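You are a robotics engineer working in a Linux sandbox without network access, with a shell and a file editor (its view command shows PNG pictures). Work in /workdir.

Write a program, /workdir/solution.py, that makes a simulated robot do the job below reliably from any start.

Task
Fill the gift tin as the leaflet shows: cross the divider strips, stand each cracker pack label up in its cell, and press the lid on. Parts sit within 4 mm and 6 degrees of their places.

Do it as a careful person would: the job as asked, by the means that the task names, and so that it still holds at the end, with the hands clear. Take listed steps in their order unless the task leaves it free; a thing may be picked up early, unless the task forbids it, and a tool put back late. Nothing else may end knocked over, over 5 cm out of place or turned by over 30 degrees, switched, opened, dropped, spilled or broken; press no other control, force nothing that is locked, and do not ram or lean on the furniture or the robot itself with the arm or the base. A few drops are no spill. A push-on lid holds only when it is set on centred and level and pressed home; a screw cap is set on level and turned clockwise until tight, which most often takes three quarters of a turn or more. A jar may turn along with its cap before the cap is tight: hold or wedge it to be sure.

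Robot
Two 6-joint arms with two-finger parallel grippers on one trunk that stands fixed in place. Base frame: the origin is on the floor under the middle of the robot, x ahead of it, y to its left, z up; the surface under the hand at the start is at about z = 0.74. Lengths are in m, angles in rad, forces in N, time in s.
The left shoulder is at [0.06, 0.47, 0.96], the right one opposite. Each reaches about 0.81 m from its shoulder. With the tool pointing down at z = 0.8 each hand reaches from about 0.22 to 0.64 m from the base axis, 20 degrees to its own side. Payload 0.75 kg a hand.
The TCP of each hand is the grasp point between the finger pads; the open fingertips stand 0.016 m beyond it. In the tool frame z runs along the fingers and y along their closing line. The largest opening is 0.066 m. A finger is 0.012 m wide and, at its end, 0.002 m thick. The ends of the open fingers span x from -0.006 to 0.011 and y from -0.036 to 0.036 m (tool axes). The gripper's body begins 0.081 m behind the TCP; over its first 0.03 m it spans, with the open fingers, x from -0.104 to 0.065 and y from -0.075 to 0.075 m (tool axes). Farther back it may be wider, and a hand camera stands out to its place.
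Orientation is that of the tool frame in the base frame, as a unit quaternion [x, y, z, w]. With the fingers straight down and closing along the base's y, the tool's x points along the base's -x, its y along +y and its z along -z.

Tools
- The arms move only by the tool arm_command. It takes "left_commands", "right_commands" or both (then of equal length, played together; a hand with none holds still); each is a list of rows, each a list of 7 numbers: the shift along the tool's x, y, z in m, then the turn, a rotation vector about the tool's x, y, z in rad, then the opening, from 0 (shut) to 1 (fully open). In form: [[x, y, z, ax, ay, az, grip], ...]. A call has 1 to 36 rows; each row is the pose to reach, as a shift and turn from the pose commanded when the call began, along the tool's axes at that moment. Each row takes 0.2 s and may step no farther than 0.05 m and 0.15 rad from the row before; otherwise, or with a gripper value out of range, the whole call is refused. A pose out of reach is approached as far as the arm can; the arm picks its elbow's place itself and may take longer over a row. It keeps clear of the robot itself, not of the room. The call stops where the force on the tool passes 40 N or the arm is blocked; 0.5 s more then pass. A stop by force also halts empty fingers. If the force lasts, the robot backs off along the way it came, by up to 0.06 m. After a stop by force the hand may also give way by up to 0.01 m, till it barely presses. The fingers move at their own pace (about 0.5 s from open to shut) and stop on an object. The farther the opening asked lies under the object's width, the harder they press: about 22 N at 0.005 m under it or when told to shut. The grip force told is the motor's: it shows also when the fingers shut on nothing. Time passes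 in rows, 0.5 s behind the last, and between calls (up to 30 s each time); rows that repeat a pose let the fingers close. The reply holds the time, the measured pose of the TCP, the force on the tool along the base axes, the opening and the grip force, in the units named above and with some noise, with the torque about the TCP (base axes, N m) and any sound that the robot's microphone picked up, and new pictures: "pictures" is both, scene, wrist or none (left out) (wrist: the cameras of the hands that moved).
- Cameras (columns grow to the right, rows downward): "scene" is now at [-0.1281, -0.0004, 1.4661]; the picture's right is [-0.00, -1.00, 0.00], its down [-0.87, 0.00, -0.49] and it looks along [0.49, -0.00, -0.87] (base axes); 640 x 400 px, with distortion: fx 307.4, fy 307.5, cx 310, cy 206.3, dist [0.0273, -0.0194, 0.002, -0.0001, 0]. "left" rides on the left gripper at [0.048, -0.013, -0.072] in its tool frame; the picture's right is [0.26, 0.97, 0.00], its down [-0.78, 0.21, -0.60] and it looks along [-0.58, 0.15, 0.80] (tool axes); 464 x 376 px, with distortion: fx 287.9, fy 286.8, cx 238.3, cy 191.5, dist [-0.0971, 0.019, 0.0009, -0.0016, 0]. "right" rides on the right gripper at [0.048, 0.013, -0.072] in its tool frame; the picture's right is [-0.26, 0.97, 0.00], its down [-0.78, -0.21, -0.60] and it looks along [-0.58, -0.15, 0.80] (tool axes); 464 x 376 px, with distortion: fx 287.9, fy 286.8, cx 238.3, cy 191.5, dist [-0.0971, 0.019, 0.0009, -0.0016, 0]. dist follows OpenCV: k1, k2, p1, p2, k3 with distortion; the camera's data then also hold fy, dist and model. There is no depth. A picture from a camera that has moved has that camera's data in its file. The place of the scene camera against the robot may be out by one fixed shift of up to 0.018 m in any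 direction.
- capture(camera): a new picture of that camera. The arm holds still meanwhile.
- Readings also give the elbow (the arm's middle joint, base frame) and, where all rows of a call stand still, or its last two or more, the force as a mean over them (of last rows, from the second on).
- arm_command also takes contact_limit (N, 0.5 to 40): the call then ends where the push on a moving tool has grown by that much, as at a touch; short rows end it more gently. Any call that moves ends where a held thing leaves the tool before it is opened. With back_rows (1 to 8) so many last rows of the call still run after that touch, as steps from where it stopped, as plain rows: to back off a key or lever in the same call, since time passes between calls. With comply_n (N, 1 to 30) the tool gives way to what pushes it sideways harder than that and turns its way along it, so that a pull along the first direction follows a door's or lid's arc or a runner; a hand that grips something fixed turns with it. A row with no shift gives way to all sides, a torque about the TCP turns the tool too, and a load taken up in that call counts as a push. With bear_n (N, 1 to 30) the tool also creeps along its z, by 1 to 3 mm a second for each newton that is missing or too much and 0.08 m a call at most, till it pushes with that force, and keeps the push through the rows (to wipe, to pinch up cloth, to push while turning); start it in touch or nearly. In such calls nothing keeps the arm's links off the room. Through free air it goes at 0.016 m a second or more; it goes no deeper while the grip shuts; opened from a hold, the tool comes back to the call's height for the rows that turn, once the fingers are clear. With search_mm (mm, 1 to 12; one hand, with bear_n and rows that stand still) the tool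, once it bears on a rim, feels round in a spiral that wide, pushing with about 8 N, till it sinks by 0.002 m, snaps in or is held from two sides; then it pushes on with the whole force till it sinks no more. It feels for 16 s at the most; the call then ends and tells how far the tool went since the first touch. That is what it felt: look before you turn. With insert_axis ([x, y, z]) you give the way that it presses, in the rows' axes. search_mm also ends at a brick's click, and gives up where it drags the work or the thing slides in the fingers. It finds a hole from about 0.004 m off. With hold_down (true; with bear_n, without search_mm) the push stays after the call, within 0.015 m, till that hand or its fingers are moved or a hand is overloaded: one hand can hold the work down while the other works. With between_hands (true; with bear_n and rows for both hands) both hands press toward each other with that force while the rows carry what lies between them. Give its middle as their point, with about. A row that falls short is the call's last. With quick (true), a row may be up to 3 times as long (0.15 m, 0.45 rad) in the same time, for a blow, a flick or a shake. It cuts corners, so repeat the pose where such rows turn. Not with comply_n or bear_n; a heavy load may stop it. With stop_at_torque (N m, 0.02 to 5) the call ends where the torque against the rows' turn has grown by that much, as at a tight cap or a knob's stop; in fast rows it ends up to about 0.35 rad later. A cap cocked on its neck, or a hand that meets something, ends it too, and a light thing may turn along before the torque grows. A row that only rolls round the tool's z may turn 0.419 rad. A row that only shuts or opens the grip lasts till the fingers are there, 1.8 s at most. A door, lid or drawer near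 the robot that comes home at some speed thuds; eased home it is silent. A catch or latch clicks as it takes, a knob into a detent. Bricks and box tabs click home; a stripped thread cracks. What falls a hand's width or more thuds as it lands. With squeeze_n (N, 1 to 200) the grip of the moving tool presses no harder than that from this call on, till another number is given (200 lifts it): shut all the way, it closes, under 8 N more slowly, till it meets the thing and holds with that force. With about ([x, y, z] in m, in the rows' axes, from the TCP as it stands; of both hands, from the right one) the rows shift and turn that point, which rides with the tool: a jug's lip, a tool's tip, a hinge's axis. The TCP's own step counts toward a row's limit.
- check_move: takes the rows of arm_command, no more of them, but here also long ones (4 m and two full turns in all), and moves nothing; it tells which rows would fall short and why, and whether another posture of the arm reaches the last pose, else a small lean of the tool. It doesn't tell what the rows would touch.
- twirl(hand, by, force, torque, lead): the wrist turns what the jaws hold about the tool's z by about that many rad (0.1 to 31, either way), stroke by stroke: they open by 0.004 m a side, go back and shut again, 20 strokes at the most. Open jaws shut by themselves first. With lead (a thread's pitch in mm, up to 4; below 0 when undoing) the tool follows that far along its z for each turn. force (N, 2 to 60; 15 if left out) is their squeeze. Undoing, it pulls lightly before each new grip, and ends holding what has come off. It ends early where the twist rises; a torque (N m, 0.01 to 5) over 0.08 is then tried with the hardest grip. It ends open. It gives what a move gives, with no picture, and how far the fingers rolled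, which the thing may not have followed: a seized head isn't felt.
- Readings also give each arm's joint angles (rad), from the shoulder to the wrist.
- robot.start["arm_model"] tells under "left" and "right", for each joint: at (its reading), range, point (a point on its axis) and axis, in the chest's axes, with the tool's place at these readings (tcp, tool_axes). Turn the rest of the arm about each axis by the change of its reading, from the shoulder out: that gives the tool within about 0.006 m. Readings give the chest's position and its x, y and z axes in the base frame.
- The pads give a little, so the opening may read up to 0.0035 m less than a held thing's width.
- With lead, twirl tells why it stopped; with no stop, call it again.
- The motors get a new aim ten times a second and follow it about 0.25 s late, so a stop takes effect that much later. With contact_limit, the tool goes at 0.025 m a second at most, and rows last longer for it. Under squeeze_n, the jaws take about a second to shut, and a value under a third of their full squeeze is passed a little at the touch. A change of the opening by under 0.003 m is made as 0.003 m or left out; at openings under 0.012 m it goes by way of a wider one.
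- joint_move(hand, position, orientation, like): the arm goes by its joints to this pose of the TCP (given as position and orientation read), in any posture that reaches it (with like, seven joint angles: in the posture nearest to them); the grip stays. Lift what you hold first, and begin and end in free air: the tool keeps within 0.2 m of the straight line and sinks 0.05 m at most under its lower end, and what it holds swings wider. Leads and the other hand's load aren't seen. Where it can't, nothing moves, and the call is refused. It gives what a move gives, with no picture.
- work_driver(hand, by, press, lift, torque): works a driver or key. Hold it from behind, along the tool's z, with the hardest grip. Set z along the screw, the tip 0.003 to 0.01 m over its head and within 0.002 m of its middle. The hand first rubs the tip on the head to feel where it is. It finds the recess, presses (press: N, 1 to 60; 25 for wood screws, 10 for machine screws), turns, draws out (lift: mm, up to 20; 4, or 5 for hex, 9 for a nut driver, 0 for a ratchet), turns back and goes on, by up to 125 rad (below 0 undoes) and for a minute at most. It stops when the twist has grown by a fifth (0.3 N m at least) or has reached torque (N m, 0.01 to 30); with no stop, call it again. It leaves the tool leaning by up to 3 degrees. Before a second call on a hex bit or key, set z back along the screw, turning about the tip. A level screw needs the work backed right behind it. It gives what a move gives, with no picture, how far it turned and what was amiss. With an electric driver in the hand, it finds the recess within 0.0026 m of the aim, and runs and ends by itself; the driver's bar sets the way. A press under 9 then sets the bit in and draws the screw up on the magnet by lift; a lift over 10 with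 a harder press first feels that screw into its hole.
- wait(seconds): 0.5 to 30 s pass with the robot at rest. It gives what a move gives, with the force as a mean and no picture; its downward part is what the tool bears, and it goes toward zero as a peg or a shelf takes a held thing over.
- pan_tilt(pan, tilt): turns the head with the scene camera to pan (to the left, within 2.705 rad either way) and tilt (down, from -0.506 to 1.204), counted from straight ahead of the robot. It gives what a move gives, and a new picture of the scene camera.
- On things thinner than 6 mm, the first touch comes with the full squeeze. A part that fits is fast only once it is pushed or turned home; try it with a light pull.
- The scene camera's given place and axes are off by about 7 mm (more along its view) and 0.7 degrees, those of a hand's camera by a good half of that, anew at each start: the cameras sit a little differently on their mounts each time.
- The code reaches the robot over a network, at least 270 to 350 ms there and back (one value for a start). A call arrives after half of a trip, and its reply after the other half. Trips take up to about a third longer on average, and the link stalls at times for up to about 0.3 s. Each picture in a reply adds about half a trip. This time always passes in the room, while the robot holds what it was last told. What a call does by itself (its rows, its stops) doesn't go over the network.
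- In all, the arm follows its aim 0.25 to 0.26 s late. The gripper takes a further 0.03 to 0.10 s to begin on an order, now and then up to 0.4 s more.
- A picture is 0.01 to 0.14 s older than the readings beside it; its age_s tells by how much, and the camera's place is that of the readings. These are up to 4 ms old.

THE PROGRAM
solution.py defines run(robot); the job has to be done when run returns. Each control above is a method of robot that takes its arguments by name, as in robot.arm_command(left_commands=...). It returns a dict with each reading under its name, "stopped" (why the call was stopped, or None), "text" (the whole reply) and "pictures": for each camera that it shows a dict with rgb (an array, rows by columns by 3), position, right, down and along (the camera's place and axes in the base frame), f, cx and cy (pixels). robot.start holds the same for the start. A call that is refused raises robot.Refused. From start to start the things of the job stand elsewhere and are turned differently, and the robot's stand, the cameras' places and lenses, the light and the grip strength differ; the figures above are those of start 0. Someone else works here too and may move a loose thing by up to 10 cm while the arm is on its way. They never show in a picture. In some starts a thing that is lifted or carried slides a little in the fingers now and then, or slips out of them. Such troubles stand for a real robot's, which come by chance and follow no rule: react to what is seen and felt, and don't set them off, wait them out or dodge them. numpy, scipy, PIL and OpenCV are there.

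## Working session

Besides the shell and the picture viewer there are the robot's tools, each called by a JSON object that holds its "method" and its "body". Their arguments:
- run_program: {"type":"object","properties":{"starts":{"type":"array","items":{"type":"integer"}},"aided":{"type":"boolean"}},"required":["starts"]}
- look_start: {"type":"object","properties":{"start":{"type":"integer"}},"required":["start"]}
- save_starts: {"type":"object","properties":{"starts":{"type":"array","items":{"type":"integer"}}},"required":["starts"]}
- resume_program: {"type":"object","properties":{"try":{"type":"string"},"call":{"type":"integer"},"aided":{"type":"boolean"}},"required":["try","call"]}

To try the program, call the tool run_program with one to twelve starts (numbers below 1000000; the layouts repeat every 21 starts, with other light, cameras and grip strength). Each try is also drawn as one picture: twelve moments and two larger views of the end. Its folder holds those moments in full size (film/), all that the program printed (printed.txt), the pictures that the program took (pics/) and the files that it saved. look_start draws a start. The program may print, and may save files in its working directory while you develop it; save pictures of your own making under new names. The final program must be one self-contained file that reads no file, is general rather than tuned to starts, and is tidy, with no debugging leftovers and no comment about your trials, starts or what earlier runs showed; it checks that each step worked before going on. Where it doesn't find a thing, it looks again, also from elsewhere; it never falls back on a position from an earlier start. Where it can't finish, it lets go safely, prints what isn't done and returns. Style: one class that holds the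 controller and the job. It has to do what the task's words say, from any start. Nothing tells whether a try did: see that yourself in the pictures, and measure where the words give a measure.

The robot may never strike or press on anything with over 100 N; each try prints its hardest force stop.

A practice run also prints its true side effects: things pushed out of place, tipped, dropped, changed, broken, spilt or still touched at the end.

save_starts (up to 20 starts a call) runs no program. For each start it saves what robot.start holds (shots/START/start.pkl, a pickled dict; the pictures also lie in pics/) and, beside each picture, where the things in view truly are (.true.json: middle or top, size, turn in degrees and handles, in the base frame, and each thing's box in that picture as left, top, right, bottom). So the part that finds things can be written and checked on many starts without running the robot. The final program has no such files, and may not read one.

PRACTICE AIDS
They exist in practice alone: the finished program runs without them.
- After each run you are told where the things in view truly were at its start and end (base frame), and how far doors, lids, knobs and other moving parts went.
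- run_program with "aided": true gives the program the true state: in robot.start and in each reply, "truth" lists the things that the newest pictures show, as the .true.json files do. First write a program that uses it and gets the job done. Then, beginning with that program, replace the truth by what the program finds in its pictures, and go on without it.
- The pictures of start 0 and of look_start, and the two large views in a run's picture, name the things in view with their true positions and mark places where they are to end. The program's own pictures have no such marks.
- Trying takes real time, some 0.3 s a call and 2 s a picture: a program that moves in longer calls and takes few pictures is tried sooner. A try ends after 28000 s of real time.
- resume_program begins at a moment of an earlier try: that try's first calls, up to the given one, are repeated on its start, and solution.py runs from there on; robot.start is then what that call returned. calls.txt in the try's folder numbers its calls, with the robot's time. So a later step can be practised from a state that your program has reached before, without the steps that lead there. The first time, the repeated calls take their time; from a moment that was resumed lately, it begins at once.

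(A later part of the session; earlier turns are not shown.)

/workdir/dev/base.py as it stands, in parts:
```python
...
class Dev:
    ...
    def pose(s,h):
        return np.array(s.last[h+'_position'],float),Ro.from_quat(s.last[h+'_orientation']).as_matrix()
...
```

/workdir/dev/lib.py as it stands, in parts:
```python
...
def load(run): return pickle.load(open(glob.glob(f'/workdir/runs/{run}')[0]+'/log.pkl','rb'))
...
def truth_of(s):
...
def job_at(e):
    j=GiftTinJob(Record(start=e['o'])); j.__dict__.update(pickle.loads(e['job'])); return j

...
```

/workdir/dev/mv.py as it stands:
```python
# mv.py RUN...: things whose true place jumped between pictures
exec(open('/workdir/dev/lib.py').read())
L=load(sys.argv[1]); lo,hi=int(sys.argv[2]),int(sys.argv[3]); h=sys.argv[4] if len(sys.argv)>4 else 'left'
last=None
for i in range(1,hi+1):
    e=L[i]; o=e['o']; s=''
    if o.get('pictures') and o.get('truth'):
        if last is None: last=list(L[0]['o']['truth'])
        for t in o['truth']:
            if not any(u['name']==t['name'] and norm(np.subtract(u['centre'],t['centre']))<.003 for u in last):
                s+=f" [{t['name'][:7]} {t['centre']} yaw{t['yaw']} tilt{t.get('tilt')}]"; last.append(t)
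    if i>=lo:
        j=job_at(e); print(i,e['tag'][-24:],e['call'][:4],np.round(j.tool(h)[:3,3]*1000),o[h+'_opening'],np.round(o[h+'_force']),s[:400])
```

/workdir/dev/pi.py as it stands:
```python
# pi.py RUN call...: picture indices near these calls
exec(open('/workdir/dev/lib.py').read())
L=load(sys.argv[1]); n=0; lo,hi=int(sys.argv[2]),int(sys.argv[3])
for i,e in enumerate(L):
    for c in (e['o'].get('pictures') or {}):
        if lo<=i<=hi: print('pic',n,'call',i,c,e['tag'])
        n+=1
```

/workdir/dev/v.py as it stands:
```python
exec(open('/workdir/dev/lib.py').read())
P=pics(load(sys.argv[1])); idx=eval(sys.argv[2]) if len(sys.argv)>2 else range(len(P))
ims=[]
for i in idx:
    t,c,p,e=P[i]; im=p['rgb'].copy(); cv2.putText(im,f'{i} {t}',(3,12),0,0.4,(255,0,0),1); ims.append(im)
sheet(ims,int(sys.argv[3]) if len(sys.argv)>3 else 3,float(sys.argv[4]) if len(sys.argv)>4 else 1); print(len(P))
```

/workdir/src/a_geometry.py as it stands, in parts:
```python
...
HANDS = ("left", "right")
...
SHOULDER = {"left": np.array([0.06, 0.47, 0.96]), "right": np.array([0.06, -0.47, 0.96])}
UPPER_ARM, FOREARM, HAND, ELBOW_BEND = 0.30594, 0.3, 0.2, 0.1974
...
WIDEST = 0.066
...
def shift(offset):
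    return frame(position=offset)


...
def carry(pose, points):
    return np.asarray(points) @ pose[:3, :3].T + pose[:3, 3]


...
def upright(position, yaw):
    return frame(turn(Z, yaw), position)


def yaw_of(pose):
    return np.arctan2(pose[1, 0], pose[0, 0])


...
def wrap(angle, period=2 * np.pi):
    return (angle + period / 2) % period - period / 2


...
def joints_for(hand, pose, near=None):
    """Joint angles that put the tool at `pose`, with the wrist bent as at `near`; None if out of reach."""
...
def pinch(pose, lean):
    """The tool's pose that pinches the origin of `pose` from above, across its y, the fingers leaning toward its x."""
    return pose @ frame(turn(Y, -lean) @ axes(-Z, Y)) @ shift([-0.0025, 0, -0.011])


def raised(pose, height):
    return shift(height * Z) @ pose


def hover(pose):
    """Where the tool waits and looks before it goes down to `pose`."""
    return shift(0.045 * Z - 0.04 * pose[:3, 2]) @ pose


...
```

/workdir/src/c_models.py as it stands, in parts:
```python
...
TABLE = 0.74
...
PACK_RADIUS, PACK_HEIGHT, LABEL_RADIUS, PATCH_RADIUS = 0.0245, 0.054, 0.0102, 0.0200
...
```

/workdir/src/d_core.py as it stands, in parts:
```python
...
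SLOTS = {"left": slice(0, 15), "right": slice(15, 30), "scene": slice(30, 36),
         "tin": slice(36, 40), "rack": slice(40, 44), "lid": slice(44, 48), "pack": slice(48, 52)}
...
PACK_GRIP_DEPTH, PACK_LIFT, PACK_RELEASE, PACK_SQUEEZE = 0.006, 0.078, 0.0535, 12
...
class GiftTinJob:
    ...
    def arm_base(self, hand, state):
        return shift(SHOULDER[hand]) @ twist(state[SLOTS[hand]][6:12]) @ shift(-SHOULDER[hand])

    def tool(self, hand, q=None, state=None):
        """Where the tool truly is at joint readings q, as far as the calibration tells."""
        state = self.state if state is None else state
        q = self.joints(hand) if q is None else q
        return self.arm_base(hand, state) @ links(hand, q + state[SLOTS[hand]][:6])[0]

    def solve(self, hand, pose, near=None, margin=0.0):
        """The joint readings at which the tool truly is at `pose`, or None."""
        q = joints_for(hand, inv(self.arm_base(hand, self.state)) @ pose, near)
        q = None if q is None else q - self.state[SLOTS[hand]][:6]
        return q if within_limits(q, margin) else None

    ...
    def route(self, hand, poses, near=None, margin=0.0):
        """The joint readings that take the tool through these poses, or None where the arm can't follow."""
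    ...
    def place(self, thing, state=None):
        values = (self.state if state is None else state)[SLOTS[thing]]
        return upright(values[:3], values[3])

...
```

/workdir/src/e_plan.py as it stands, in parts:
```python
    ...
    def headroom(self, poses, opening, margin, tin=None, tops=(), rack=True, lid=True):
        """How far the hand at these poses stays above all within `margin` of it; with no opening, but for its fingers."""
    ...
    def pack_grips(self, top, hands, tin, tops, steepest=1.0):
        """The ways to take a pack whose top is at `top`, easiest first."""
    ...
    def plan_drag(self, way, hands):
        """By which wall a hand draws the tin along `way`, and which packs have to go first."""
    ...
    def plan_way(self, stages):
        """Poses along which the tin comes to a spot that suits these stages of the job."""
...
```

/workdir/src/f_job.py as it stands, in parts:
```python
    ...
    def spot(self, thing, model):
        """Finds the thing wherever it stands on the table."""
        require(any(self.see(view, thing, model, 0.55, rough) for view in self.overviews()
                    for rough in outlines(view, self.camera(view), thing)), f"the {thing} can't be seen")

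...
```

```bash
cd /workdir && python3 dev/mv.py 031_start9 430 480 | cut -c1-220
```

```text
430 next_step/take_lid/swing arm_ [ 293.  472. 1052.] 0.0656 [-0.  1.  0.] 
431 next_step/take_lid capt [ 293.  472. 1052.] 0.0656 [-0.  1.  0.] 
432 take_lid/swing/swing arm_ [ 293.  472. 1052.] 0.0656 [0. 0. 1.] 
433 take_lid/swing/jump join [ 293.  472. 1052.] 0.0656 [-0. -1.  0.] 
434 next_step/take_lid/swing arm_ [ 293.  472. 1052.] 0.0656 [-0.  0.  1.] 
435 next_step/take_lid capt [ 293.  472. 1052.] 0.0656 [-0.  0.  1.] 
436 next_step/take_lid/glide arm_ [ 293.  472. 1052.] 0.0656 [0. 1. 0.] 
437 next_step/take_lid/glide arm_ [ 293.  472. 1052.] 0.0656 [2. 0. 1.] 
438 take_lid/glide/glide arm_ [ 293.  472. 1052.] 0.0656 [ 1. -0.  1.] 
439 take_lid/grasp/squeeze arm_ [ 293.  472. 1052.] 0.0656 [0. 0. 1.] 
440 next_step/take_lid/glide arm_ [ 293.  472. 1052.] 0.0656 [ 1. -0.  0.] 
441 next_step/take_lid/glide arm_ [ 293.  472. 1052.] 0.0656 [-0.  0.  2.] 
442 next_step/lay_lid capt [ 293.  472. 1052.] 0.0656 [-0.  0.  2.]  [tin lid [0.568, -0.434, 0.863] yaw-88.0 tilt17]
443 lay_lid/watch_tin/swing arm_ [253. 118. 954.] 0.0656 [-2.  3. -2.] 
444 t_step/lay_lid/watch_tin capt [253. 118. 954.] 0.0656 [-2.  3. -2.] 
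445 next_step/lay_lid/glide arm_ [254. 117. 955.] 0.0656 [-0.  1. -1.] 
446 next_step/lay_lid/glide arm_ [254. 117. 955.] 0.0656 [-2.  1. -2.] 
447 next_step/lay_lid capt [254. 117. 955.] 0.0656 [-2.  1. -2.]  [tin lid [0.301, 0.015, 0.889] yaw3.0 tilt4]
448 next_step/lay_lid/glide arm_ [254. 117. 955.] 0.0656 [-0.  1. -1.] 
449 lay_lid/glide/glide arm_ [254. 117. 956.] 0.0656 [-1.  1. -1.] 
450 lay_lid/glide/glide arm_ [254. 117. 956.] 0.0656 [-1.  1. -0.] 
451 next_step/lay_lid capt [254. 117. 956.] 0.0656 [-1.  1. -0.]  [tin lid [0.305, 0.014, 0.831] yaw-1.0 tilt7]
452 next_step/lay_lid/glide arm_ [254. 117. 956.] 0.0656 [ 0.  0. -2.] 
453 next_step/lay_lid/glide arm_ [254. 117. 956.] 0.0656 [ 0. -1. -0.] 
454 next_step/lay_lid/glide arm_ [254. 117. 956.] 0.0656 [-0. -0. -0.] 
455 ext_step/lay_lid/squeeze arm_ [254. 117. 956.] 0.0656 [-1.  0.  0.] 
456 next_step/lay_lid/glide arm_ [254. 117. 956.] 0.0656 [ 0.  0. -0.] 
457 next_step/lay_lid/glide arm_ [254. 117. 956.] 0.0656 [ 0. -0.  1.] 
458 park/swing/swing arm_ [254. 117. 956.] 0.0656 [ 0. -1.  0.] 
459 swing/swing/jump join [254. 117. 956.] 0.0656 [ 0. -1.  0.] 
460 park/swing/jump join [254. 117. 956.] 0.0656 [-0.  0. -0.] 
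461 lay_lid/park/swing arm_ [254. 117. 956.] 0.0656 [0. 0. 0.] 
462 id/sight_cover/watch_tin capt [254. 117. 956.] 0.0656 [0. 0. 0.]  [tin lid [0.303, 0.01, 0.805] yaw-1.0 tilt5]
463 ext_step/press_lid/swing arm_ [298.  11. 882.] 0.0 [ 1.  1. -1.] 
464 ext_step/press_lid/glide arm_ [298.  10. 844.] 0.0 [-2.  4. -4.] 
465 ext_step/press_lid/glide arm_ [299.  10. 831.] 0.0 [-3.  4.  2.] 
466 next_step/press_lid/rub arm_ [302.   9. 832.] 0.0 [ 0. -0. -2.] 
467 ext_step/press_lid/glide arm_ [302.   8. 831.] 0.0 [-7. 12.  7.] 
468 next_step/press_lid/rub arm_ [302.   8. 832.] 0.0 [-1. -0. -2.] 
469 ext_step/press_lid/glide arm_ [302.   8. 832.] 0.0 [ 2. -4.  7.] 
470 next_step/press_lid/rub arm_ [301.   8. 832.] 0.0 [ 3. -6. -0.] 
471 ext_step/press_lid/glide arm_ [302.   8. 831.] 0.0 [ 4. -8.  9.] 
472 ext_step/press_lid/glide arm_ [302.   9. 886.] 0.0 [  7. -11.  -0.] 
473 ht_cover/watch_tin/swing arm_ [255. 116. 956.] 0.0659 [2. 0. 0.] 
474 id/sight_cover/watch_tin capt [255. 116. 956.] 0.0659 [2. 0. 0.]  [divider [0.307, -0.023, 0.761] yaw-2.0 tilt90] [seaweed [0.366, 0.005, 0.771] yaw-21.0 tilt0] [soy cra [0.364, -0.054, 0.771] yaw52.0 tilt0] [soy cra
475 withdraw/park/swing arm_ [ 294.  472. 1052.] 0.0659 [ 2.  0. -0.] 
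476 park/swing/jump join [ 294.  472. 1052.] 0.0659 [ 0. -1.  1.] Traceback (most recent call last):
  File "/workdir/dev/mv.py", line 11, in <module>
    s+=f" [{t['name'][:7]} {t['centre']} yaw{t['yaw']} tilt{t.get('tilt')}]"; last.append(t)
                                             ~^^^^^^^
KeyError: 'yaw'
```

```bash
cd /workdir && sed -i "s/yaw{t\['yaw'\]}/yaw{t.get('yaw')}/" dev/mv.py && python3 dev/pi.py 031_start9 440 495; python3 dev/mv.py 031_start9 444 462 right | cut -c1-220; cat > tmp/t.py <<'E'
exec(open('/workdir/dev/lib.py').read())
L=load('031_start9')
for i in (424,425,426,427,428,429,444,447,451,462,474,491):
    e=L[i]; j=job_at(e)
    if e['o'].get('pictures'): print(i,[(t['name'][:7],t['centre'],t.get('yaw'),t.get('tilt')) for t in e['o']['truth'] if 'tin' in t['name']], j.place('tin')[:3,3]*1000,np.degrees(yaw_of(j.place('tin'))))
E
python3 tmp/t.py
```

```text
pic 76 call 442 scene next_step/lay_lid
pic 77 call 444 left next_step/lay_lid/watch_tin
pic 78 call 447 left next_step/lay_lid
pic 79 call 451 left next_step/lay_lid
pic 80 call 462 left press_lid/sight_cover/watch_tin
pic 81 call 474 left press_lid/sight_cover/watch_tin
pic 82 call 477 scene look_over
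pic 83 call 479 left press_lid/sight_cover/watch_tin
pic 84 call 491 left press_lid/sight_cover/watch_tin
pic 85 call 494 scene look_over
444 t_step/lay_lid/watch_tin capt [ 468. -440.  893.] 0.0162 [ 1.  1. -4.] 
445 next_step/lay_lid/glide arm_ [302. -87. 896.] 0.0162 [-5. -4.  5.] 
446 next_step/lay_lid/glide arm_ [301. -84. 895.] 0.0162 [-2. -3. -2.] 
447 next_step/lay_lid capt [301. -84. 895.] 0.0162 [-2. -3. -2.]  [tin lid [0.301, 0.015, 0.889] yaw3.0 tilt4]
448 next_step/lay_lid/glide arm_ [297. -84. 841.] 0.0162 [ 4.  3. -7.] 
449 lay_lid/glide/glide arm_ [298. -84. 843.] 0.0162 [ 0.  1. -5.] 
450 lay_lid/glide/glide arm_ [297. -84. 844.] 0.0162 [-1. -1. -3.] 
451 next_step/lay_lid capt [297. -84. 844.] 0.0162 [-1. -1. -3.]  [tin lid [0.305, 0.014, 0.831] yaw-1.0 tilt7]
452 next_step/lay_lid/glide arm_ [297. -84. 843.] 0.0162 [-1. -0. -5.] 
453 next_step/lay_lid/glide arm_ [297. -84. 829.] 0.0162 [-2. -2. -0.] 
454 next_step/lay_lid/glide arm_ [297. -86. 827.] 0.0162 [ 1.  1. -3.] 
455 ext_step/lay_lid/squeeze arm_ [297. -87. 827.] 0.0262 [ 2.  1. -1.] 
456 next_step/lay_lid/glide arm_ [ 298. -111.  831.] 0.0262 [ 2.  1. -4.] 
457 next_step/lay_lid/glide arm_ [ 297. -111.  907.] 0.0262 [ 2.  2. -8.] 
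458 park/swing/swing arm_ [ 297. -113. 1028.] 0.0262 [ 5.  2. -5.] 
459 swing/swing/jump join [ 297. -113. 1028.] 0.0262 [ 3.  2. -4.] 
460 park/swing/jump join [ 250. -468. 1122.] 0.0262 [ 2.  1. -4.] 
461 lay_lid/park/swing arm_ [ 293. -468. 1053.] 0.0262 [-3.  0. -1.] 
462 id/sight_cover/watch_tin capt [ 293. -468. 1053.] 0.0262 [-3.  0. -1.]  [tin lid [0.303, 0.01, 0.805] yaw-1.0 tilt5]
427 [('gift ti', [0.306, 0.01, 0.772], -92.0, 0), ('tin lid', [0.571, -0.433, 0.794], -87.0, 0)] [300.27  10.71 739.78] -1.2925330597023585
444 [('gift ti', [0.306, 0.01, 0.772], -92.0, 0), ('tin lid', [0.568, -0.434, 0.863], -88.0, 17)] [300.18  10.75 739.79] -1.2772216621445434
447 [('gift ti', [0.306, 0.01, 0.772], -92.0, 0), ('tin lid', [0.301, 0.015, 0.889], 3.0, 4)] [300.03  11.47 739.78] -1.281944233023421
451 [('gift ti', [0.306, 0.01, 0.772], -92.0, 0), ('tin lid', [0.305, 0.014, 0.831], -1.0, 7)] [300.03  11.47 739.78] -1.281944233023421
462 [('gift ti', [0.306, 0.01, 0.772], -92.0, 0), ('tin lid', [0.303, 0.01, 0.805], -1.0, 5)] [300.03  11.47 739.78] -1.281944233023421
474 [('gift ti', [0.308, 0.007, 0.772], -92.0, 0), ('tin lid', [0.304, 0.006, 0.805], -2.0, 5)] [300.03  11.47 739.78] -1.281944233023421
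491 [('gift ti', [0.309, 0.003, 0.772], -92.0, 0), ('tin lid', [0.304, 0.003, 0.805], -2.0, 5), ('scorche', [0.53, 0.405, 0.758], 0.0, 0)] [307.65   5.01 740.  ] -1.9352923288716697
```

```bash
cd /workdir && python3 dev/v.py 031_start9 "[78,79,80,81]" 2 1.5
```

```text
103
```

View /workdir/tmp/a.png

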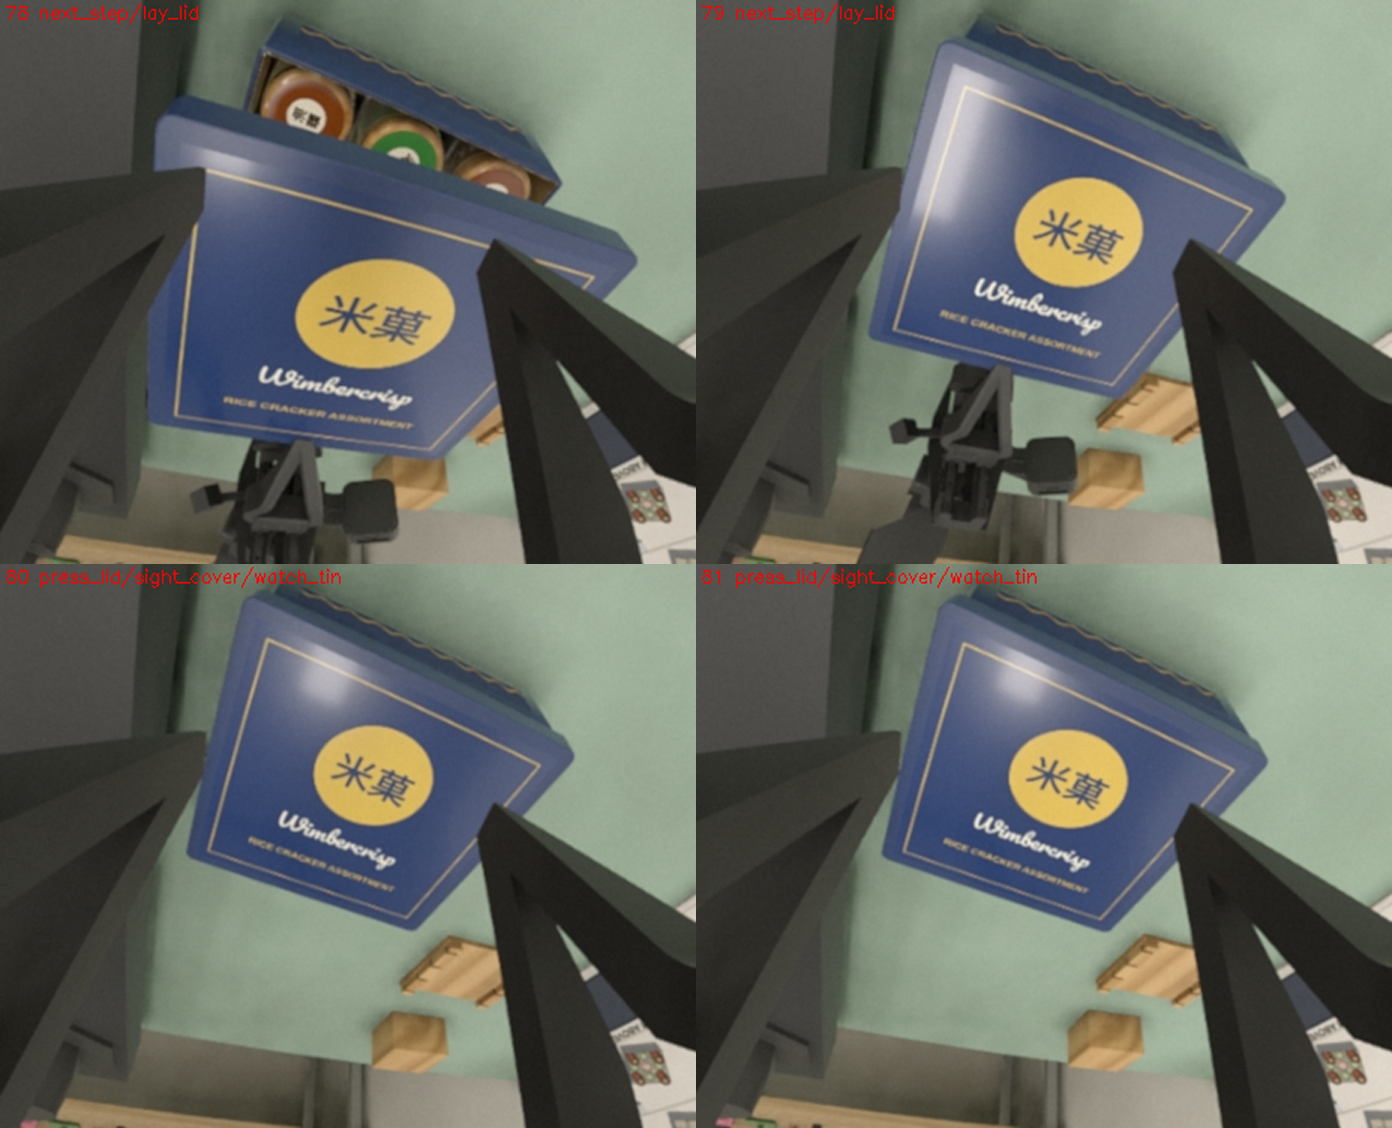

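```bash
cd /workdir && cat > dev/lids.py <<'E'
# lids.py RUN...: true lid pose in the tin's frame at each picture of the lid steps
exec(open('/workdir/dev/lib.py').read())
for run in sys.argv[1:]:
    L=load(run); out=[]; T=None
    for i,e in enumerate(L):
        if not e['o'].get('pictures'): continue
        tr=e['o'].get('truth') or []
        t=[t for t in tr if 'gift' in t['name']]
        if t: T=upright(t[0]['centre'],wrap(np.radians(t[0]['yaw']),np.pi/2))
        l=[t for t in tr if 'tin lid' in t['name']]
        if l and T is not None and ('lay_lid' in e['tag'] or 'cover' in e['tag'] or 'press' in e['tag']):
            p=carry(inv(T),l[0]['centre'])*1000
            if norm(p[:2])<50 and p[2]<75: out.append(f"{i}:({p[0]:.0f},{p[1]:.0f},{p[2]:.0f}) y{np.degrees(wrap(np.radians(l[0]['yaw'])-yaw_of(T),np.pi/2)):.0f} t{l[0]['tilt']}")
    print(run,' | '.join(out[:7]),'rubs',sum(e['tag'].endswith('rub') for e in L),[(int(e['o']['left_force'][2]),'snap' in e['o']['text']) for e in L if e['tag'].endswith('lean')][:9])
E
python3 dev/lids.py $(ls runs | grep -E '^0(29|30|31)_')
```

```text
029_start0  rubs 0 []
029_start1  rubs 0 []
029_start2  rubs 0 []
029_start3  rubs 0 []
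030_start0 470:(0,4,58) y0 t7 | 479:(0,0,28) y0 t0 | 489:(0,0,27) y0 t0 rubs 0 [(12, False), (16, False), (19, True), (-2, False)]
030_start1 404:(-1,4,57) y0 t7 | 414:(0,2,33) y0 t4 | 425:(-0,0,27) y0 t0 rubs 0 [(7, False), (12, False), (19, False), (21, True), (-4, False)]
030_start2 414:(-1,4,57) y0 t7 | 424:(-1,3,33) y0 t4 | 436:(0,0,27) y0 t0 rubs 1 [(9, False), (13, False), (21, True), (0, False)]
030_start3 451:(0,3,57) y0 t7 | 462:(-1,2,33) y0 t4 | 474:(0,0,27) y0 t0 rubs 1 [(9, False), (16, False), (19, True), (-4, False)]
030_start7 457:(-2,5,57) y0 t7 | 466:(-0,2,33) y0 t4 | 477:(0,-1,28) y0 t0 rubs 1 [(11, True), (0, False)]
030_start8  rubs 0 []
031_start10  rubs 0 []
031_start11 507:(-0,4,58) y0 t7 | 518:(1,1,33) y0 t4 | 528:(0,-1,28) y0 t0 rubs 1 [(11, True), (-1, False)]
031_start12 462:(-1,3,63) y1 t10 | 473:(0,4,33) y0 t5 | 485:(0,0,27) y0 t0 rubs 1 [(12, False), (17, False), (20, True), (-1, False)]
031_start14 471:(-1,4,57) y-0 t7 | 480:(-0,1,33) y-0 t4 | 493:(0,0,27) y1 t0 rubs 1 [(10, False), (16, False), (20, True), (-2, False)]
031_start15 681:(-2,5,57) y0 t7 | 695:(0,2,33) y0 t4 | 705:(0,0,27) y0 t0 rubs 0 [(9, False), (13, False), (20, True), (-1, False)]
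031_start16 501:(-1,5,64) y0 t11 | 512:(-1,3,33) y0 t5 | 524:(-0,4,33) y0 t5 | 529:(-0,4,33) y0 t5 | 541:(0,-0,27) y0 t0 rubs 4 [(10, False), (16, False), (19, True), (-1, False)]
031_start8 499:(-1,4,56) y0 t7 | 509:(0,0,28) y0 t0 | 517:(0,0,28) y0 t0 rubs 0 [(10, True), (0, False)]
031_start9 451:(-1,4,59) y1 t7 | 462:(-3,-0,33) y1 t5 | 474:(-4,-1,33) y0 t5 | 479:(-4,-1,33) y0 t5 | 491:(-5,-0,33) y0 t5 | 496:(-5,-0,33) y0 t5 | 508:(-6,-1,33) y0 t5 rubs 24 []
```

```bash
cd /workdir && cat runs/031_start10/printed.txt | cut -c1-200 | head -20; cat > tmp/t.py <<'E'
exec(open('/workdir/dev/lib.py').read())
for s in range(21):
    tr=truth_of(s); P=[t for t in tr if 'pack' in t['name']]
    far=sorted(P,key=lambda t:-min(norm(np.subtract(t['centre'][:2],SHOULDER[h][:2])) for h in HANDS))[:2]
    print(s,len(P),[(t['name'][:3],t['centre'][:2],round(min(norm(np.subtract(t['centre'][:2],SHOULDER[h][:2])) for h in HANDS),3)) for t in far],[(t['name'][:7],t['centre'][:2],t.get('yaw')) for t in tr if 'tin' in t['name']], [t['centre'][:2] for t in tr if 'divider' in t['name']][:1])
E
python3 tmp/t.py
```

```text
@ 385 next_step/set_pack/set_aside: Looking again: a soy pack is out of reach.
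@ 400 next_step/set_pack/set_aside: Looking again: a soy pack is out of reach.
@ 413 next_step/set_pack/set_aside: Looking again: a soy pack is out of reach.
@ 426 next_step/set_pack/set_aside: Looking again: a soy pack is out of reach.
@ 441 next_step/set_pack/set_aside: Looking again: a soy pack is out of reach.
@ 454 next_step/set_pack/set_aside: Looking again: a soy pack is out of reach.
@ 467 next_step/set_pack/set_aside: Looking again: a soy pack is out of reach.
@ 482 next_step/set_pack/set_aside: Looking again: a soy pack is out of reach.
Not done.
packs 8 worst [ 2.5 -1.   0. ]
calls 483 pics 106
0 9 [('shr', [0.72, 0.401], np.float64(0.664)), ('sea', [0.678, 0.287], np.float64(0.645))] [('gift ti', [0.523, 0.014], -88.0), ('tin lid', [0.387, -0.365], -115.0), ('scorche', [0.53, 0.505], 0.0)] [[0.521, -0.118]]
1 9 [('sea', [0.653, -0.056], np.float64(0.723)), ('soy', [0.634, 0.273], np.float64(0.607))] [('gift ti', [0.515, 0.04], -89.0), ('tin lid', [0.427, -0.349], -87.0)] [[0.544, -0.11]]
2 9 [('soy', [0.658, 0.177], np.float64(0.666)), ('soy', [0.708, 0.363], np.float64(0.657))] [('gift ti', [0.484, 0.036], -90.0), ('tin lid', [0.517, -0.341], -82.0)] [[0.502, -0.088]]
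3 9 [('shr', [0.748, 0.263], np.float64(0.718)), ('sea', [0.625, 0.085], np.float64(0.684))] [('gift ti', [0.51, -0.07], -90.0), ('tin lid', [0.426, -0.494], -69.0)] [[0.427, -0.237]]
4 9 [('soy', [0.711, 0.193], np.float64(0.707)), ('sea', [0.576, 0.088], np.float64(0.642))] [('gift ti', [0.555, -0.091], -89.0), ('tin lid', [0.488, -0.478], -100.0)] [[0.557, -0.22]]
5 9 [('sea', [0.712, 0.239], np.float64(0.692)), ('sea', [0.648, 0.132], np.float64(0.678))] [('gift ti', [0.378, -0.005], -93.0), ('tin lid', [0.392, -0.387], -61.0), ('scorche', [0.53, 0.505], 0.0)] [[0.52, -0.135]]
6 9 [('soy', [0.681, 0.336], np.float64(0.635)), ('soy', [0.534, 0.159], np.float64(0.567))] [('gift ti', [0.509, 0.008], -91.0), ('tin lid', [0.437, -0.369], -102.0)] [[0.406, -0.123]]
7 9 [('sea', [0.671, 0.252], np.float64(0.649)), ('sea', [0.529, 0.152], np.float64(0.567))] [('gift ti', [0.564, -0.071], -14.0), ('tin lid', [0.507, -0.459], -84.0), ('scorche', [0.53, 0.405], 0.0)] [[0.499, -0.209]]
8 9 [('sea', [0.703, 0.25], np.float64(0.68)), ('sea', [0.589, 0.143], np.float64(0.622))] [('gift ti', [0.518, -0.082], -85.0), ('tin lid', [0.403, -0.434], -94.0), ('scorche', [0.53, 0.405], 0.0)] [[0.548, -0.207]]
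9 9 [('soy', [0.694, 0.215], np.float64(0.683)), ('sea', [0.626, 0.104], np.float64(0.674))] [('gift ti', [0.51, -0.07], -90.0), ('tin lid', [0.571, -0.433], -87.0)] [[0.564, -0.191]]
10 9 [('soy', [0.652, 0.01], np.float64(0.75)), ('sea', [0.542, 0.094], np.float64(0.611))] [('gift ti', [0.497, -0.066], -87.0), ('tin lid', [0.461, -0.465], -82.0)] [[0.395, -0.199]]
11 9 [('soy', [0.704, 0.218], np.float64(0.692)), ('sea', [0.627, 0.078], np.float64(0.689))] [('gift ti', [0.603, -0.132], -95.0), ('tin lid', [0.541, -0.495], -87.0), ('new hea', [0.53, 0.63], -90.0)] [[0.606, -0.268]]
12 9 [('sea', [0.612, -0.115], np.float64(0.656)), ('soy', [0.576, 0.257], np.float64(0.558))] [('gift ti', [0.534, 0.096], -90.0), ('tin lid', [0.58, -0.34], -93.0)] [[0.478, -0.098]]
13 9 [('soy', [0.726, 0.283], np.float64(0.692)), ('soy', [0.627, 0.388], np.float64(0.573))] [('gift ti', [0.467, 0.016], -88.0), ('tin lid', [0.389, -0.347], -88.0), ('scorche', [0.53, 0.505], 0.0)] [[0.506, -0.122]]
14 9 [('soy', [0.708, 0.165], np.float64(0.716)), ('sea', [0.56, 0.08], np.float64(0.634))] [('gift ti', [0.51, -0.081], 81.0), ('tin lid', [0.513, -0.466], -83.0)] [[0.466, -0.23]]
15 9 [('soy', [0.724, 0.176], np.float64(0.726)), ('sea', [0.625, 0.133], np.float64(0.658))] [('gift ti', [0.602, -0.048], 90.0), ('tin lid', [0.481, -0.396], -100.0), ('scorche', [0.58, 0.455], 0.0)] [[0.56, -0.164]]
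16 9 [('sea', [0.658, 0.165], np.float64(0.671)), ('soy', [0.677, 0.464], np.float64(0.617))] [('gift ti', [0.515, 0.144], -87.0), ('tin lid', [0.594, -0.286], -53.0)] [[0.411, -0.008]]
17 9 [('sea', [0.653, -0.071], np.float64(0.715)), ('soy', [0.706, 0.207], np.float64(0.697))] [('gift ti', [0.481, -0.042], -89.0), ('tin lid', [0.453, -0.446], -86.0), ('new hea', [0.48, 0.68], -90.0)] [[0.563, -0.185]]
18 9 [('soy', [0.675, 0.048], np.float64(0.746)), ('sea', [0.616, 0.17], np.float64(0.632))] [('gift ti', [0.51, 0.03], -90.0), ('tin lid', [0.569, -0.35], -109.0), ('scorche', [0.53, 0.505], 0.0)] [[0.534, -0.098]]
19 9 [('sea', [0.664, -0.046], np.float64(0.738)), ('sea', [0.685, 0.254], np.float64(0.661))] [('gift ti', [0.51, -0.02], -90.0), ('tin lid', [0.481, -0.451], -121.0)] [[0.513, -0.157]]
20 9 [('sea', [0.653, 0.014], np.float64(0.748)), ('sea', [0.736, 0.253], np.float64(0.71))] [('gift ti', [0.496, -0.065], 88.0), ('tin lid', [0.569, -0.49], -89.0)] [[0.48, -0.249]]
```

```bash
cd /workdir && cat > dev/story.py <<'E'
# story.py RUN: the steps of a run in short
exec(open('/workdir/dev/lib.py').read())
L=load(sys.argv[1]); last=None; out=[]; off=L[0].get('offset',0)
for i,e in enumerate(L[1:],1):
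    j=pickle.loads(e['job']); key=(tuple((h,l.kind,getattr(l,'flavour','')) for h,l in j['load'].items() if l),j['seated'],len(j['filled']))
    if key!=last and key[0]:
        h=key[0][0][0]; p=job_at(e).tool(h)[:3,3]*1000
        out.append(f"{i+off} {h[0]} {key[0][0][2] or key[0][0][1]}({p[0]:.0f},{p[1]:.0f})")
    if last and last[0] and not key[0]:
        h=last[0][0][0]; p=job_at(L[i-1]).tool(h)[:3,3]*1000; out[-1]+=f">({p[0]:.0f},{p[1]:.0f})"
    if 'drag_tin/grasp' in e['tag']: out.append(f"{i+off} DRAG")
    if e['tag']=='look_over': out.append(f"{i+off} LOOK")
    last=key
print(' | '.join(out))
E
for s in 10 15 11; do python3 dev/story.py 031_start$s; echo; done; cat runs/031_start15/printed.txt runs/031_start11/printed.txt | cut -c1-200
```

```text
4 LOOK | 28 l seaweed(343,-17)>(369,362) | 44 l soy(365,72)>(522,182) | 59 DRAG | 84 r strip(404,-195)>(265,14) | 114 r strip(407,-230)>(324,16) | 152 r strip(418,-296)>(299,40) | 191 r strip(413,-262)>(303,-19) | 225 l shrimp(313,186)>(299,6) | 246 l seaweed(547,96)>(298,-50) | 266 l seaweed(504,285)>(359,7) | 286 l seaweed(417,288)>(236,8) | 308 l seaweed(370,360)>(299,70) | 328 l soy(612,308)>(238,-53) | 351 l soy(402,165)>(240,65) | 369 l soy(522,178)>(354,66) | 387 LOOK | 401 LOOK | 414 LOOK | 427 LOOK | 442 LOOK | 455 LOOK | 468 LOOK

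4 LOOK | 19 LOOK | 38 l soy(331,98)>(311,303) | 54 l soy(313,297)>(280,394) | 70 l soy(284,389)>(309,303) | 85 l soy(313,298)>(280,391) | 99 l soy(282,388)>(311,302) | 114 l soy(313,296)>(279,392) | 129 l soy(283,388)>(310,302) | 144 l soy(314,296)>(280,393) | 158 l soy(282,389)>(310,302) | 173 l soy(312,296)>(280,392) | 188 l soy(283,388)>(311,302) | 203 l soy(313,299)>(280,392) | 212 LOOK | 235 l seaweed(421,10)>(310,303) | 252 DRAG | 279 r strip(566,-174)>(268,14) | 314 r strip(572,-211)>(326,19) | 349 r strip(570,-280)>(312,39) | 392 r strip(566,-246)>(308,-22) | 446 l shrimp(583,222)>(304,4) | 468 l seaweed(627,130)>(251,12) | 489 l seaweed(614,334)>(366,4) | 509 l seaweed(440,267)>(300,-54) | 532 l seaweed(312,300)>(306,68) | 554 l soy(440,149)>(248,66) | 572 l soy(283,390)>(361,63) | 595 l soy(388,370)>(241,-52) | 621 l soy(723,168)>(315,291) | 638 l soy(312,299)>(360,-52) | 669 r lid(461,-500)>(302,-92)

4 LOOK | 30 l soy(292,-67)>(310,304) | 47 r seaweed(417,-62)>(277,-212) | 63 r seaweed(422,-207)>(339,-273) | 77 DRAG | 103 r strip(617,-298)>(265,13) | 138 r strip(616,-264)>(323,13) | 171 r strip(620,-333)>(300,35) | 196 LOOK | 220 r strip(665,-362)>(344,-24) | 255 l shrimp(449,206)>(298,3) | 283 l seaweed(625,88)>(246,10) | 306 l seaweed(613,164)>(298,-53) | 326 r seaweed(339,-271)>(358,6) | 345 r seaweed(278,-213)>(297,65) | 373 l soy(699,227)>(244,62) | 399 l soy(588,249)>(353,63) | 423 l soy(313,300)>(241,-47) | 445 LOOK | 464 l soy(272,141)>(355,-54) | 495 r lid(453,-498)>(295,-91)

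@ 18 next_step/bring_tin: Looking again: the tin is out of reach.
@ 210 next_step/bring_tin: Looking again: the tin's way can't be cleared.
The tin is filled and closed.
packs 9 worst [ 2.1 -1.   0. ]
calls 707 pics 118
@ 195 next_step/bring_tin: Looking again: there is no spot for the tin within reach.
@ 442 next_step/set_pack/take_pack: Looking again: a soy pack isn't where it was.
The tin is filled and closed.
packs 9 worst [ 3.1 -1.   0. ]
calls 530 pics 95
```

```bash
cd /workdir && cat > tmp/t.py <<'E'
exec(open('/workdir/dev/lib.py').read())
L=load('031_start10'); j=job_at(L[385]); top=j.packs[0].top; print(top, j.place('tin')[:3,3], j.state[15:30], j.state[:15])
for hand in HANDS:
  for lean in np.array([-11,-10,-9,-8,8,9,10,11,12])*0.11:
    res=[]
    for heading in np.arange(24)*np.pi/12:
        hold=pinch(shift(-PACK_GRIP_DEPTH*Z),lean); pose=upright(top,heading)@hold
        d=norm(pose[:3,3]-HAND*pose[:3,2]-SHOULDER[hand])
        if d>0.606: continue
        qs=[joints_for(hand,inv(j.arm_base(hand,j.state))@p) for p in (hover(pose),pose,raised(pose,PACK_LIFT))]
        res.append((round(heading,2),round(d,3),[None if q is None else (q-j.state[SLOTS[hand]][:6])[[2,3,4,5]].round(2).tolist() for q in qs][1:],round(j.headroom([pose],WIDEST,.006,j.place('tin'),[]),3)))
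    for r in res: print(hand,round(lean,2),*r)
E
python3 tmp/t.py | cut -c1-170
```

```text
[0.66 0.01 0.79] [0.3  0.01 0.74] [-0.02 -0.01  0.01  0.06 -0.03 -0.01  0.   -0.    0.    0.    0.   -0.    0.   -0.   -0.  ] [ 0.02 -0.   -0.   -0.07 -0.02  0.03 -0.    
left -1.21 2.09 0.584 [[0.72, -1.45, -0.47, -1.86], [0.82, 1.53, 0.52, 1.46]] -0.018
left -1.21 2.36 0.566 [[0.92, -0.72, -0.22, -2.46], [0.99, -1.1, -0.16, -2.07]] -0.018
left -1.21 2.62 0.566 [[0.92, 0.82, -0.21, 2.44], [0.99, 1.21, -0.15, 2.05]] -0.018
left -1.21 2.88 0.583 [[0.73, 1.58, -0.46, 1.81], [0.83, -1.39, 0.51, -1.52]] -0.018
left -1.1 2.09 0.589 [[0.66, 1.33, 0.51, 1.64], [0.73, 1.17, 0.55, 1.82]] -0.004
left -1.1 2.36 0.572 [[0.86, 1.62, 0.19, 1.48], [0.91, 1.04, 0.22, 2.07]] -0.004
left -1.1 2.62 0.572 [[0.86, -1.48, 0.17, -1.54], [0.92, -0.85, 0.21, -2.18]] -0.004
left -1.1 2.88 0.588 [[0.67, -1.19, 0.5, -1.7], [0.74, -1.02, 0.54, -1.89]] -0.004
left -0.99 2.09 0.596 [[0.54, 0.96, 0.58, 2.0], [0.58, 0.85, 0.66, 2.14]] 0.011
left -0.99 2.36 0.581 [[0.77, 0.72, 0.27, 2.38], [0.8, 0.52, 0.38, 2.59]] 0.011
left -0.99 2.62 0.58 [[0.77, -0.54, 0.26, -2.49], [0.8, -0.34, 0.37, -2.69]] 0.011
left -0.99 2.88 0.595 [[0.55, -0.81, 0.57, -2.07], [0.6, -0.69, 0.64, -2.22]] 0.011
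left -0.88 2.36 0.592 [[0.61, 0.39, 0.47, 2.71], [0.61, 0.33, 0.6, 2.79]] 0.026
left -0.88 2.62 0.592 [[0.61, -0.22, 0.46, -2.8], [0.61, -0.16, 0.59, -2.87]] 0.026
left -0.88 2.88 0.606 [None, None] 0.026
left 0.88 5.5 0.595 [[0.56, 0.37, 0.5, -0.41], [0.55, 0.31, 0.63, -0.34]] 0.041
left 0.88 5.76 0.595 [[0.56, -0.2, 0.49, 0.32], [0.55, -0.14, 0.62, 0.25]] 0.041
left 0.99 5.24 0.598 [[0.5, 0.93, 0.6, -1.1], [0.54, 0.82, 0.68, -0.96]] 0.037
left 0.99 5.5 0.583 [[0.74, 0.67, 0.29, -0.71], [0.76, 0.49, 0.4, -0.52]] 0.037
left 0.99 5.76 0.583 [[0.74, -0.49, 0.28, 0.61], [0.77, -0.31, 0.39, 0.42]] 0.037
left 0.99 6.02 0.597 [[0.51, -0.77, 0.59, 1.03], [0.55, -0.66, 0.66, 0.89]] 0.037
left 1.1 5.24 0.59 [[0.64, 1.3, 0.52, -1.47], [0.71, 1.14, 0.56, -1.28]] 0.026
left 1.1 5.5 0.573 [[0.85, 1.52, 0.19, -1.56], [0.89, 0.96, 0.23, -0.99]] 0.026
left 1.1 5.76 0.573 [[0.85, -1.37, 0.17, 1.49], [0.9, -0.78, 0.22, 0.89]] 0.026
left 1.1 6.02 0.589 [[0.65, -1.15, 0.5, 1.41], [0.72, -0.99, 0.54, 1.21]] 0.026
left 1.21 5.24 0.585 [[0.71, -1.47, -0.47, 1.31], [0.8, 1.51, 0.52, -1.65]] 0.016
left 1.21 5.5 0.567 [[0.91, -0.75, -0.21, 0.72], [0.98, -1.17, -0.16, 1.15]] 0.016
left 1.21 5.76 0.567 [[0.91, 0.85, -0.2, -0.74], [0.98, 1.29, -0.14, -1.18]] 0.016
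left 1.21 6.02 0.584 [[0.73, 1.61, -0.46, -1.36], [0.81, -1.36, 0.51, 1.59]] 0.016
left 1.32 5.24 0.583 [[0.74, -1.18, -0.52, 1.03], [0.86, -1.3, -0.5, 1.17]] 0.006
left 1.32 5.5 0.564 [[0.93, -0.44, -0.35, 0.41], [1.03, -0.59, -0.27, 0.56]] 0.006
left 1.32 5.76 0.564 [[0.94, 0.56, -0.34, -0.44], [1.03, 0.7, -0.26, -0.59]] 0.006
left 1.32 6.02 0.582 [[0.75, 1.31, -0.51, -1.07], [0.87, 1.44, -0.49, -1.22]] 0.006
right -1.21 3.4 0.604 [[0.37, -1.37, 0.57, -1.66], [0.56, -1.31, 0.58, -1.72]] -0.018
right -1.21 3.67 0.585 [[0.72, 1.15, -0.18, 2.02], [0.82, -1.58, 0.23, -1.54]] -0.018
right -1.21 3.93 0.583 [[0.75, -1.03, -0.13, -2.22], [0.84, -1.61, -0.1, -1.64]] -0.018
right -1.21 4.19 0.599 [[0.51, 1.35, 0.49, 1.56], [0.64, 1.23, 0.5, 1.69]] -0.018
right -1.1 3.67 0.59 [[0.65, -1.1, 0.24, -2.02], [0.72, -0.8, 0.31, -2.32]] -0.004
right -1.1 3.93 0.589 [[0.67, 0.85, 0.18, 2.18], [0.74, 0.5, 0.26, 2.53]] -0.004
right -1.1 4.19 0.604 [[0.38, 0.94, 0.54, 1.98], [0.51, 0.85, 0.57, 2.08]] -0.004
right -0.99 3.67 0.599 [[0.5, -0.55, 0.4, -2.57], [0.55, -0.45, 0.5, -2.68]] 0.011
right -0.99 3.93 0.598 [[0.53, 0.29, 0.36, 2.74], [0.58, 0.2, 0.46, 2.83]] 0.011
right 0.99 0.52 0.601 [[0.45, -0.51, 0.43, 0.53], [0.49, -0.43, 0.53, 0.44]] 0.037
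right 0.99 0.79 0.6 [[0.48, 0.26, 0.39, -0.37], [0.53, 0.19, 0.49, -0.29]] 0.037
right 1.1 0.52 0.592 [[0.63, -1.02, 0.25, 1.05], [0.69, -0.75, 0.32, 0.77]] 0.026
right 1.1 0.79 0.59 [[0.65, 0.75, 0.19, -0.87], [0.71, 0.45, 0.27, -0.56]] 0.026
right 1.1 1.05 0.605 [[0.32, 0.88, 0.56, -1.1], [0.47, 0.81, 0.59, -1.02]] 0.026
right 1.21 0.26 0.604 [[0.34, -1.33, 0.57, 1.44], [0.54, -1.28, 0.58, 1.38]] 0.016
right 1.21 0.52 0.586 [[0.71, 1.21, -0.18, -1.19], [0.8, -1.5, 0.23, 1.51]] 0.016
right 1.21 0.79 0.584 [[0.73, -1.11, -0.12, 0.99], [0.82, 1.4, 0.16, -1.51]] 0.016
right 1.21 1.05 0.6 [[0.49, 1.32, 0.49, -1.54], [0.62, 1.2, 0.5, -1.41]] 0.016
right 1.32 0.26 0.602 [[0.42, 1.47, -0.51, -1.37], [0.62, -1.63, 0.57, 1.72]] 0.006
right 1.32 0.52 0.583 [[0.75, 0.68, -0.28, -0.66], [0.86, 0.87, -0.23, -0.86]] 0.006
right 1.32 0.79 0.581 [[0.77, -0.58, -0.25, 0.47], [0.88, -0.75, -0.19, 0.65]] 0.006
right 1.32 1.05 0.597 [[0.54, -1.46, -0.45, 1.25], [0.7, -1.55, -0.45, 1.35]] 0.006
```

```bash
cd /workdir && cat > tmp/t.py <<'E'
exec(open('/workdir/dev/lib.py').read())
L=load('031_start10'); j=job_at(L[385]); top=j.packs[0].top; print(top, j.packs)
print(list(j.pack_grips(top,HANDS,j.place('tin'),[])))
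hand='left'
for lean in (0.88,0.99):
  for heading in (5.5,5.76):
    hold=pinch(shift(-PACK_GRIP_DEPTH*Z),lean); pose=upright(top,heading)@hold
    print(lean,heading,[j.solve(hand,p) for p in (hover(pose),pose,raised(pose,PACK_LIFT))], j.route(hand,[hover(pose), pose, raised(pose, PACK_LIFT)], margin=0.05))
E
python3 tmp/t.py | cut -c1-370
```

```text
[0.66 0.01 0.79] [namespace(flavour='soy', top=array([0.66, 0.01, 0.79]), score=0.9167099595069885)]
[]
0.88 5.5 [array([ 0.58,  0.95,  0.93,  0.43,  0.44, -0.47]), None, array([ 0.59,  1.13,  0.55,  0.31,  0.63, -0.33])] None
0.88 5.76 [array([ 0.67,  0.95,  0.93, -0.25,  0.43,  0.38]), None, array([ 0.66,  1.13,  0.55, -0.14,  0.63,  0.25])] None
0.99 5.5 [array([ 0.58,  0.92,  1.08,  0.83,  0.25, -0.87]), None, array([ 0.59,  1.05,  0.76,  0.49,  0.4 , -0.52])] None
0.99 5.76 [array([ 0.68,  0.91,  1.08, -0.64,  0.25,  0.77]), None, array([ 0.67,  1.05,  0.77, -0.31,  0.39,  0.42])] None
```

```bash
cd /workdir && cat > tmp/t.py <<'E'
exec(open('/workdir/dev/lib.py').read())
S=pickle.load(open('/workdir/shots/0/start.pkl','rb'))
np.set_printoptions(precision=4)
for h in ('left',):
    m=S['arm_model'][h]
    for jn in (m['joints'] if isinstance(m,dict) and 'joints' in m else m): print(jn)
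import glob
best=[]
for r in sorted(glob.glob('/workdir/runs/0[23]*')):
    try: L=pickle.load(open(r+'/log.pkl','rb'))
    except Exception: continue
    for h in HANDS:
        i=max(range(len(L)),key=lambda i:L[i]['o'][h+'_joint angles'][1]); best.append((L[i]['o'][h+'_joint angles'][1],r[-12:],h,i,L[i]['tag']))
for b in sorted(best)[-5:]: print(b)
E
python3 tmp/t.py | cut -c1-250
```

```text
at
range
point
axis
slides
tcp
tool_axes
(1.136, '/031_start16', 'right', 224, 'set_strip/work_down/glide')
(1.143, '/031_start11', 'right', 218, 'take_strip/glide/glide')
(1.145, 's/030_start1', 'right', 271, 'set_aside/take_pack/glide')
(1.148, 's/029_start3', 'left', 190, 'set_aside/take_pack/glide')
(1.152, 's/030_start3', 'left', 199, 'set_aside/take_pack/glide')
```

```bash
cd /workdir && cat > tmp/t.py <<'E'
exec(open('/workdir/dev/lib.py').read())
S=pickle.load(open('/workdir/shots/0/start.pkl','rb'))
np.set_printoptions(precision=4)
print(S['arm_model']['left']['range'])
# reach of the pinch point at the pack's grip height for each lean, at joint-2 limits
for lim in (1.14,1.17,1.19,1.21):
    row=[]
    for lean in (0.77,0.88,0.99,1.1,1.21):
        for d in np.arange(0.8,0.6,-0.001):
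            top=np.array([0.06+d,0.47,TABLE+PACK_HEIGHT]); pose=upright(top,0)@pinch(shift(-PACK_GRIP_DEPTH*Z),lean)
            q=joints_for('left',pose)
            if q is not None and q[1]<lim and q[2]>0.45: row.append((lean,round(d,3),round(q[4],2))); break
    print(lim,row)
E
python3 tmp/t.py | cut -c1-250
```

```text
[[-3.05433, 3.05433], [-1.81514, 1.22173], [0.0, 0.0], [0.03491, 3.10669], [-3.05433, 3.05433], [-1.8326, 2.19911], [-3.05433, 3.05433]]
1.14 [(0.77, np.float64(0.729), np.float64(0.5)), (0.88, np.float64(0.739), np.float64(0.33)), (0.99, np.float64(0.745), np.float64(0.15)), (1.1, np.float64(0.747), np.float64(-0.03)), (1.21, np.float64(0.744), np.float64(-0.23))]
1.17 [(0.77, np.float64(0.733), np.float64(0.52)), (0.88, np.float64(0.744), np.float64(0.36)), (0.99, np.float64(0.751), np.float64(0.18)), (1.1, np.float64(0.754), np.float64(0.0)), (1.21, np.float64(0.751), np.float64(-0.19))]
1.19 [(0.77, np.float64(0.736), np.float64(0.55)), (0.88, np.float64(0.747), np.float64(0.38)), (0.99, np.float64(0.754), np.float64(0.2)), (1.1, np.float64(0.758), np.float64(0.02)), (1.21, np.float64(0.756), np.float64(-0.17))]
1.21 [(0.77, np.float64(0.739), np.float64(0.57)), (0.88, np.float64(0.75), np.float64(0.4)), (0.99, np.float64(0.758), np.float64(0.22)), (1.1, np.float64(0.762), np.float64(0.05)), (1.21, np.float64(0.761), np.float64(-0.14))]
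```

```bash
cd /workdir && ls dev; cat > tmp/t.py <<'E'
exec(open('/workdir/dev/lib.py').read())
import time
L=load('031_start15'); j=job_at(L[18]); j.bare_table=lambda spot: not(spot[0]>.35 and spot[1]>.36)
print(j.place('tin')[:3,3],yaw_of(j.place('tin')))
st=["strip", "strips", "packs", "lid"]
for i in (18,33,45):
    j=job_at(L[i]); j.bare_table=lambda spot: not(spot[0]>.35 and spot[1]>.36)
    way=j.plan_way(st); print(i,way[0][:2,3]*1000,way[6][:2,3]*1000,way[-1][:2,3]*1000,yaw_of(way[-1]))
    d=j.plan_drag(way,HANDS)
    if d: print(d.hand,d.cost,d.hold[:3,3],d.hold[:3,2],[(p.flavour,p.top[:2]) for p in d.blocking])
print([(p.flavour,p.top[:2]) for p in j.packs])
E
python3 tmp/t.py | cut -c1-450
```

```text
base.py
e1.py
e10.py
e11.py
e12.py
e13.py
e14.py
e15.py
e2.py
e3.py
e4.py
e5.py
e6.py
e7.py
e8.py
e9.py
fin.py
lib.py
lids.py
mv.py
notes.py
pi.py
pk.py
refit.py
show.py
spy.py
st.py
story.py
v.py
vis.py
[ 0.61 -0.06  0.74] -0.01011488291752953
18 [609.34 -57.13] [452.17 -23.57] [295.  10.] -2.8232343336710842e-18
33 [608.47 -57.98] [451.74 -23.99] [295.  10.] 1.4405008381700522e-18
right 9.857013245282168 [ 0.04 -0.09  0.06] [ 0.51 -0.   -0.86] [('seaweed', array([0.42, 0.01])), ('soy', array([0.33, 0.1 ])), ('soy', array([0.74, 0.17])), ('seaweed', array([0.44, 0.27])), ('soy', array([0.39, 0.37])), ('seaweed', array([0.61, 0.34])), ('seaweed', array([0.64, 0.12])), ('soy', array([0.44, 0.15])), ('shrimp', array([0.58, 0.22]))]
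45 [608.52 -58.04] [451.76 -24.02] [295.  10.] -4.644242545600907e-18
right 8.857017076655987 [ 0.04 -0.09  0.06] [ 0.51 -0.   -0.86] [('seaweed', array([0.42, 0.01])), ('soy', array([0.74, 0.17])), ('seaweed', array([0.44, 0.27])), ('soy', array([0.39, 0.37])), ('seaweed', array([0.61, 0.34])), ('seaweed', array([0.64, 0.12])), ('soy', array([0.44, 0.15])), ('shrimp', array([0.58, 0.22]))]
[('soy', array([0.74, 0.17])), ('seaweed', array([0.44, 0.27])), ('seaweed', array([0.42, 0.01])), ('soy', array([0.39, 0.37])), ('seaweed', array([0.61, 0.34])), ('seaweed', array([0.64, 0.12])), ('soy', array([0.44, 0.15])), ('shrimp', array([0.58, 0.22]))]
```

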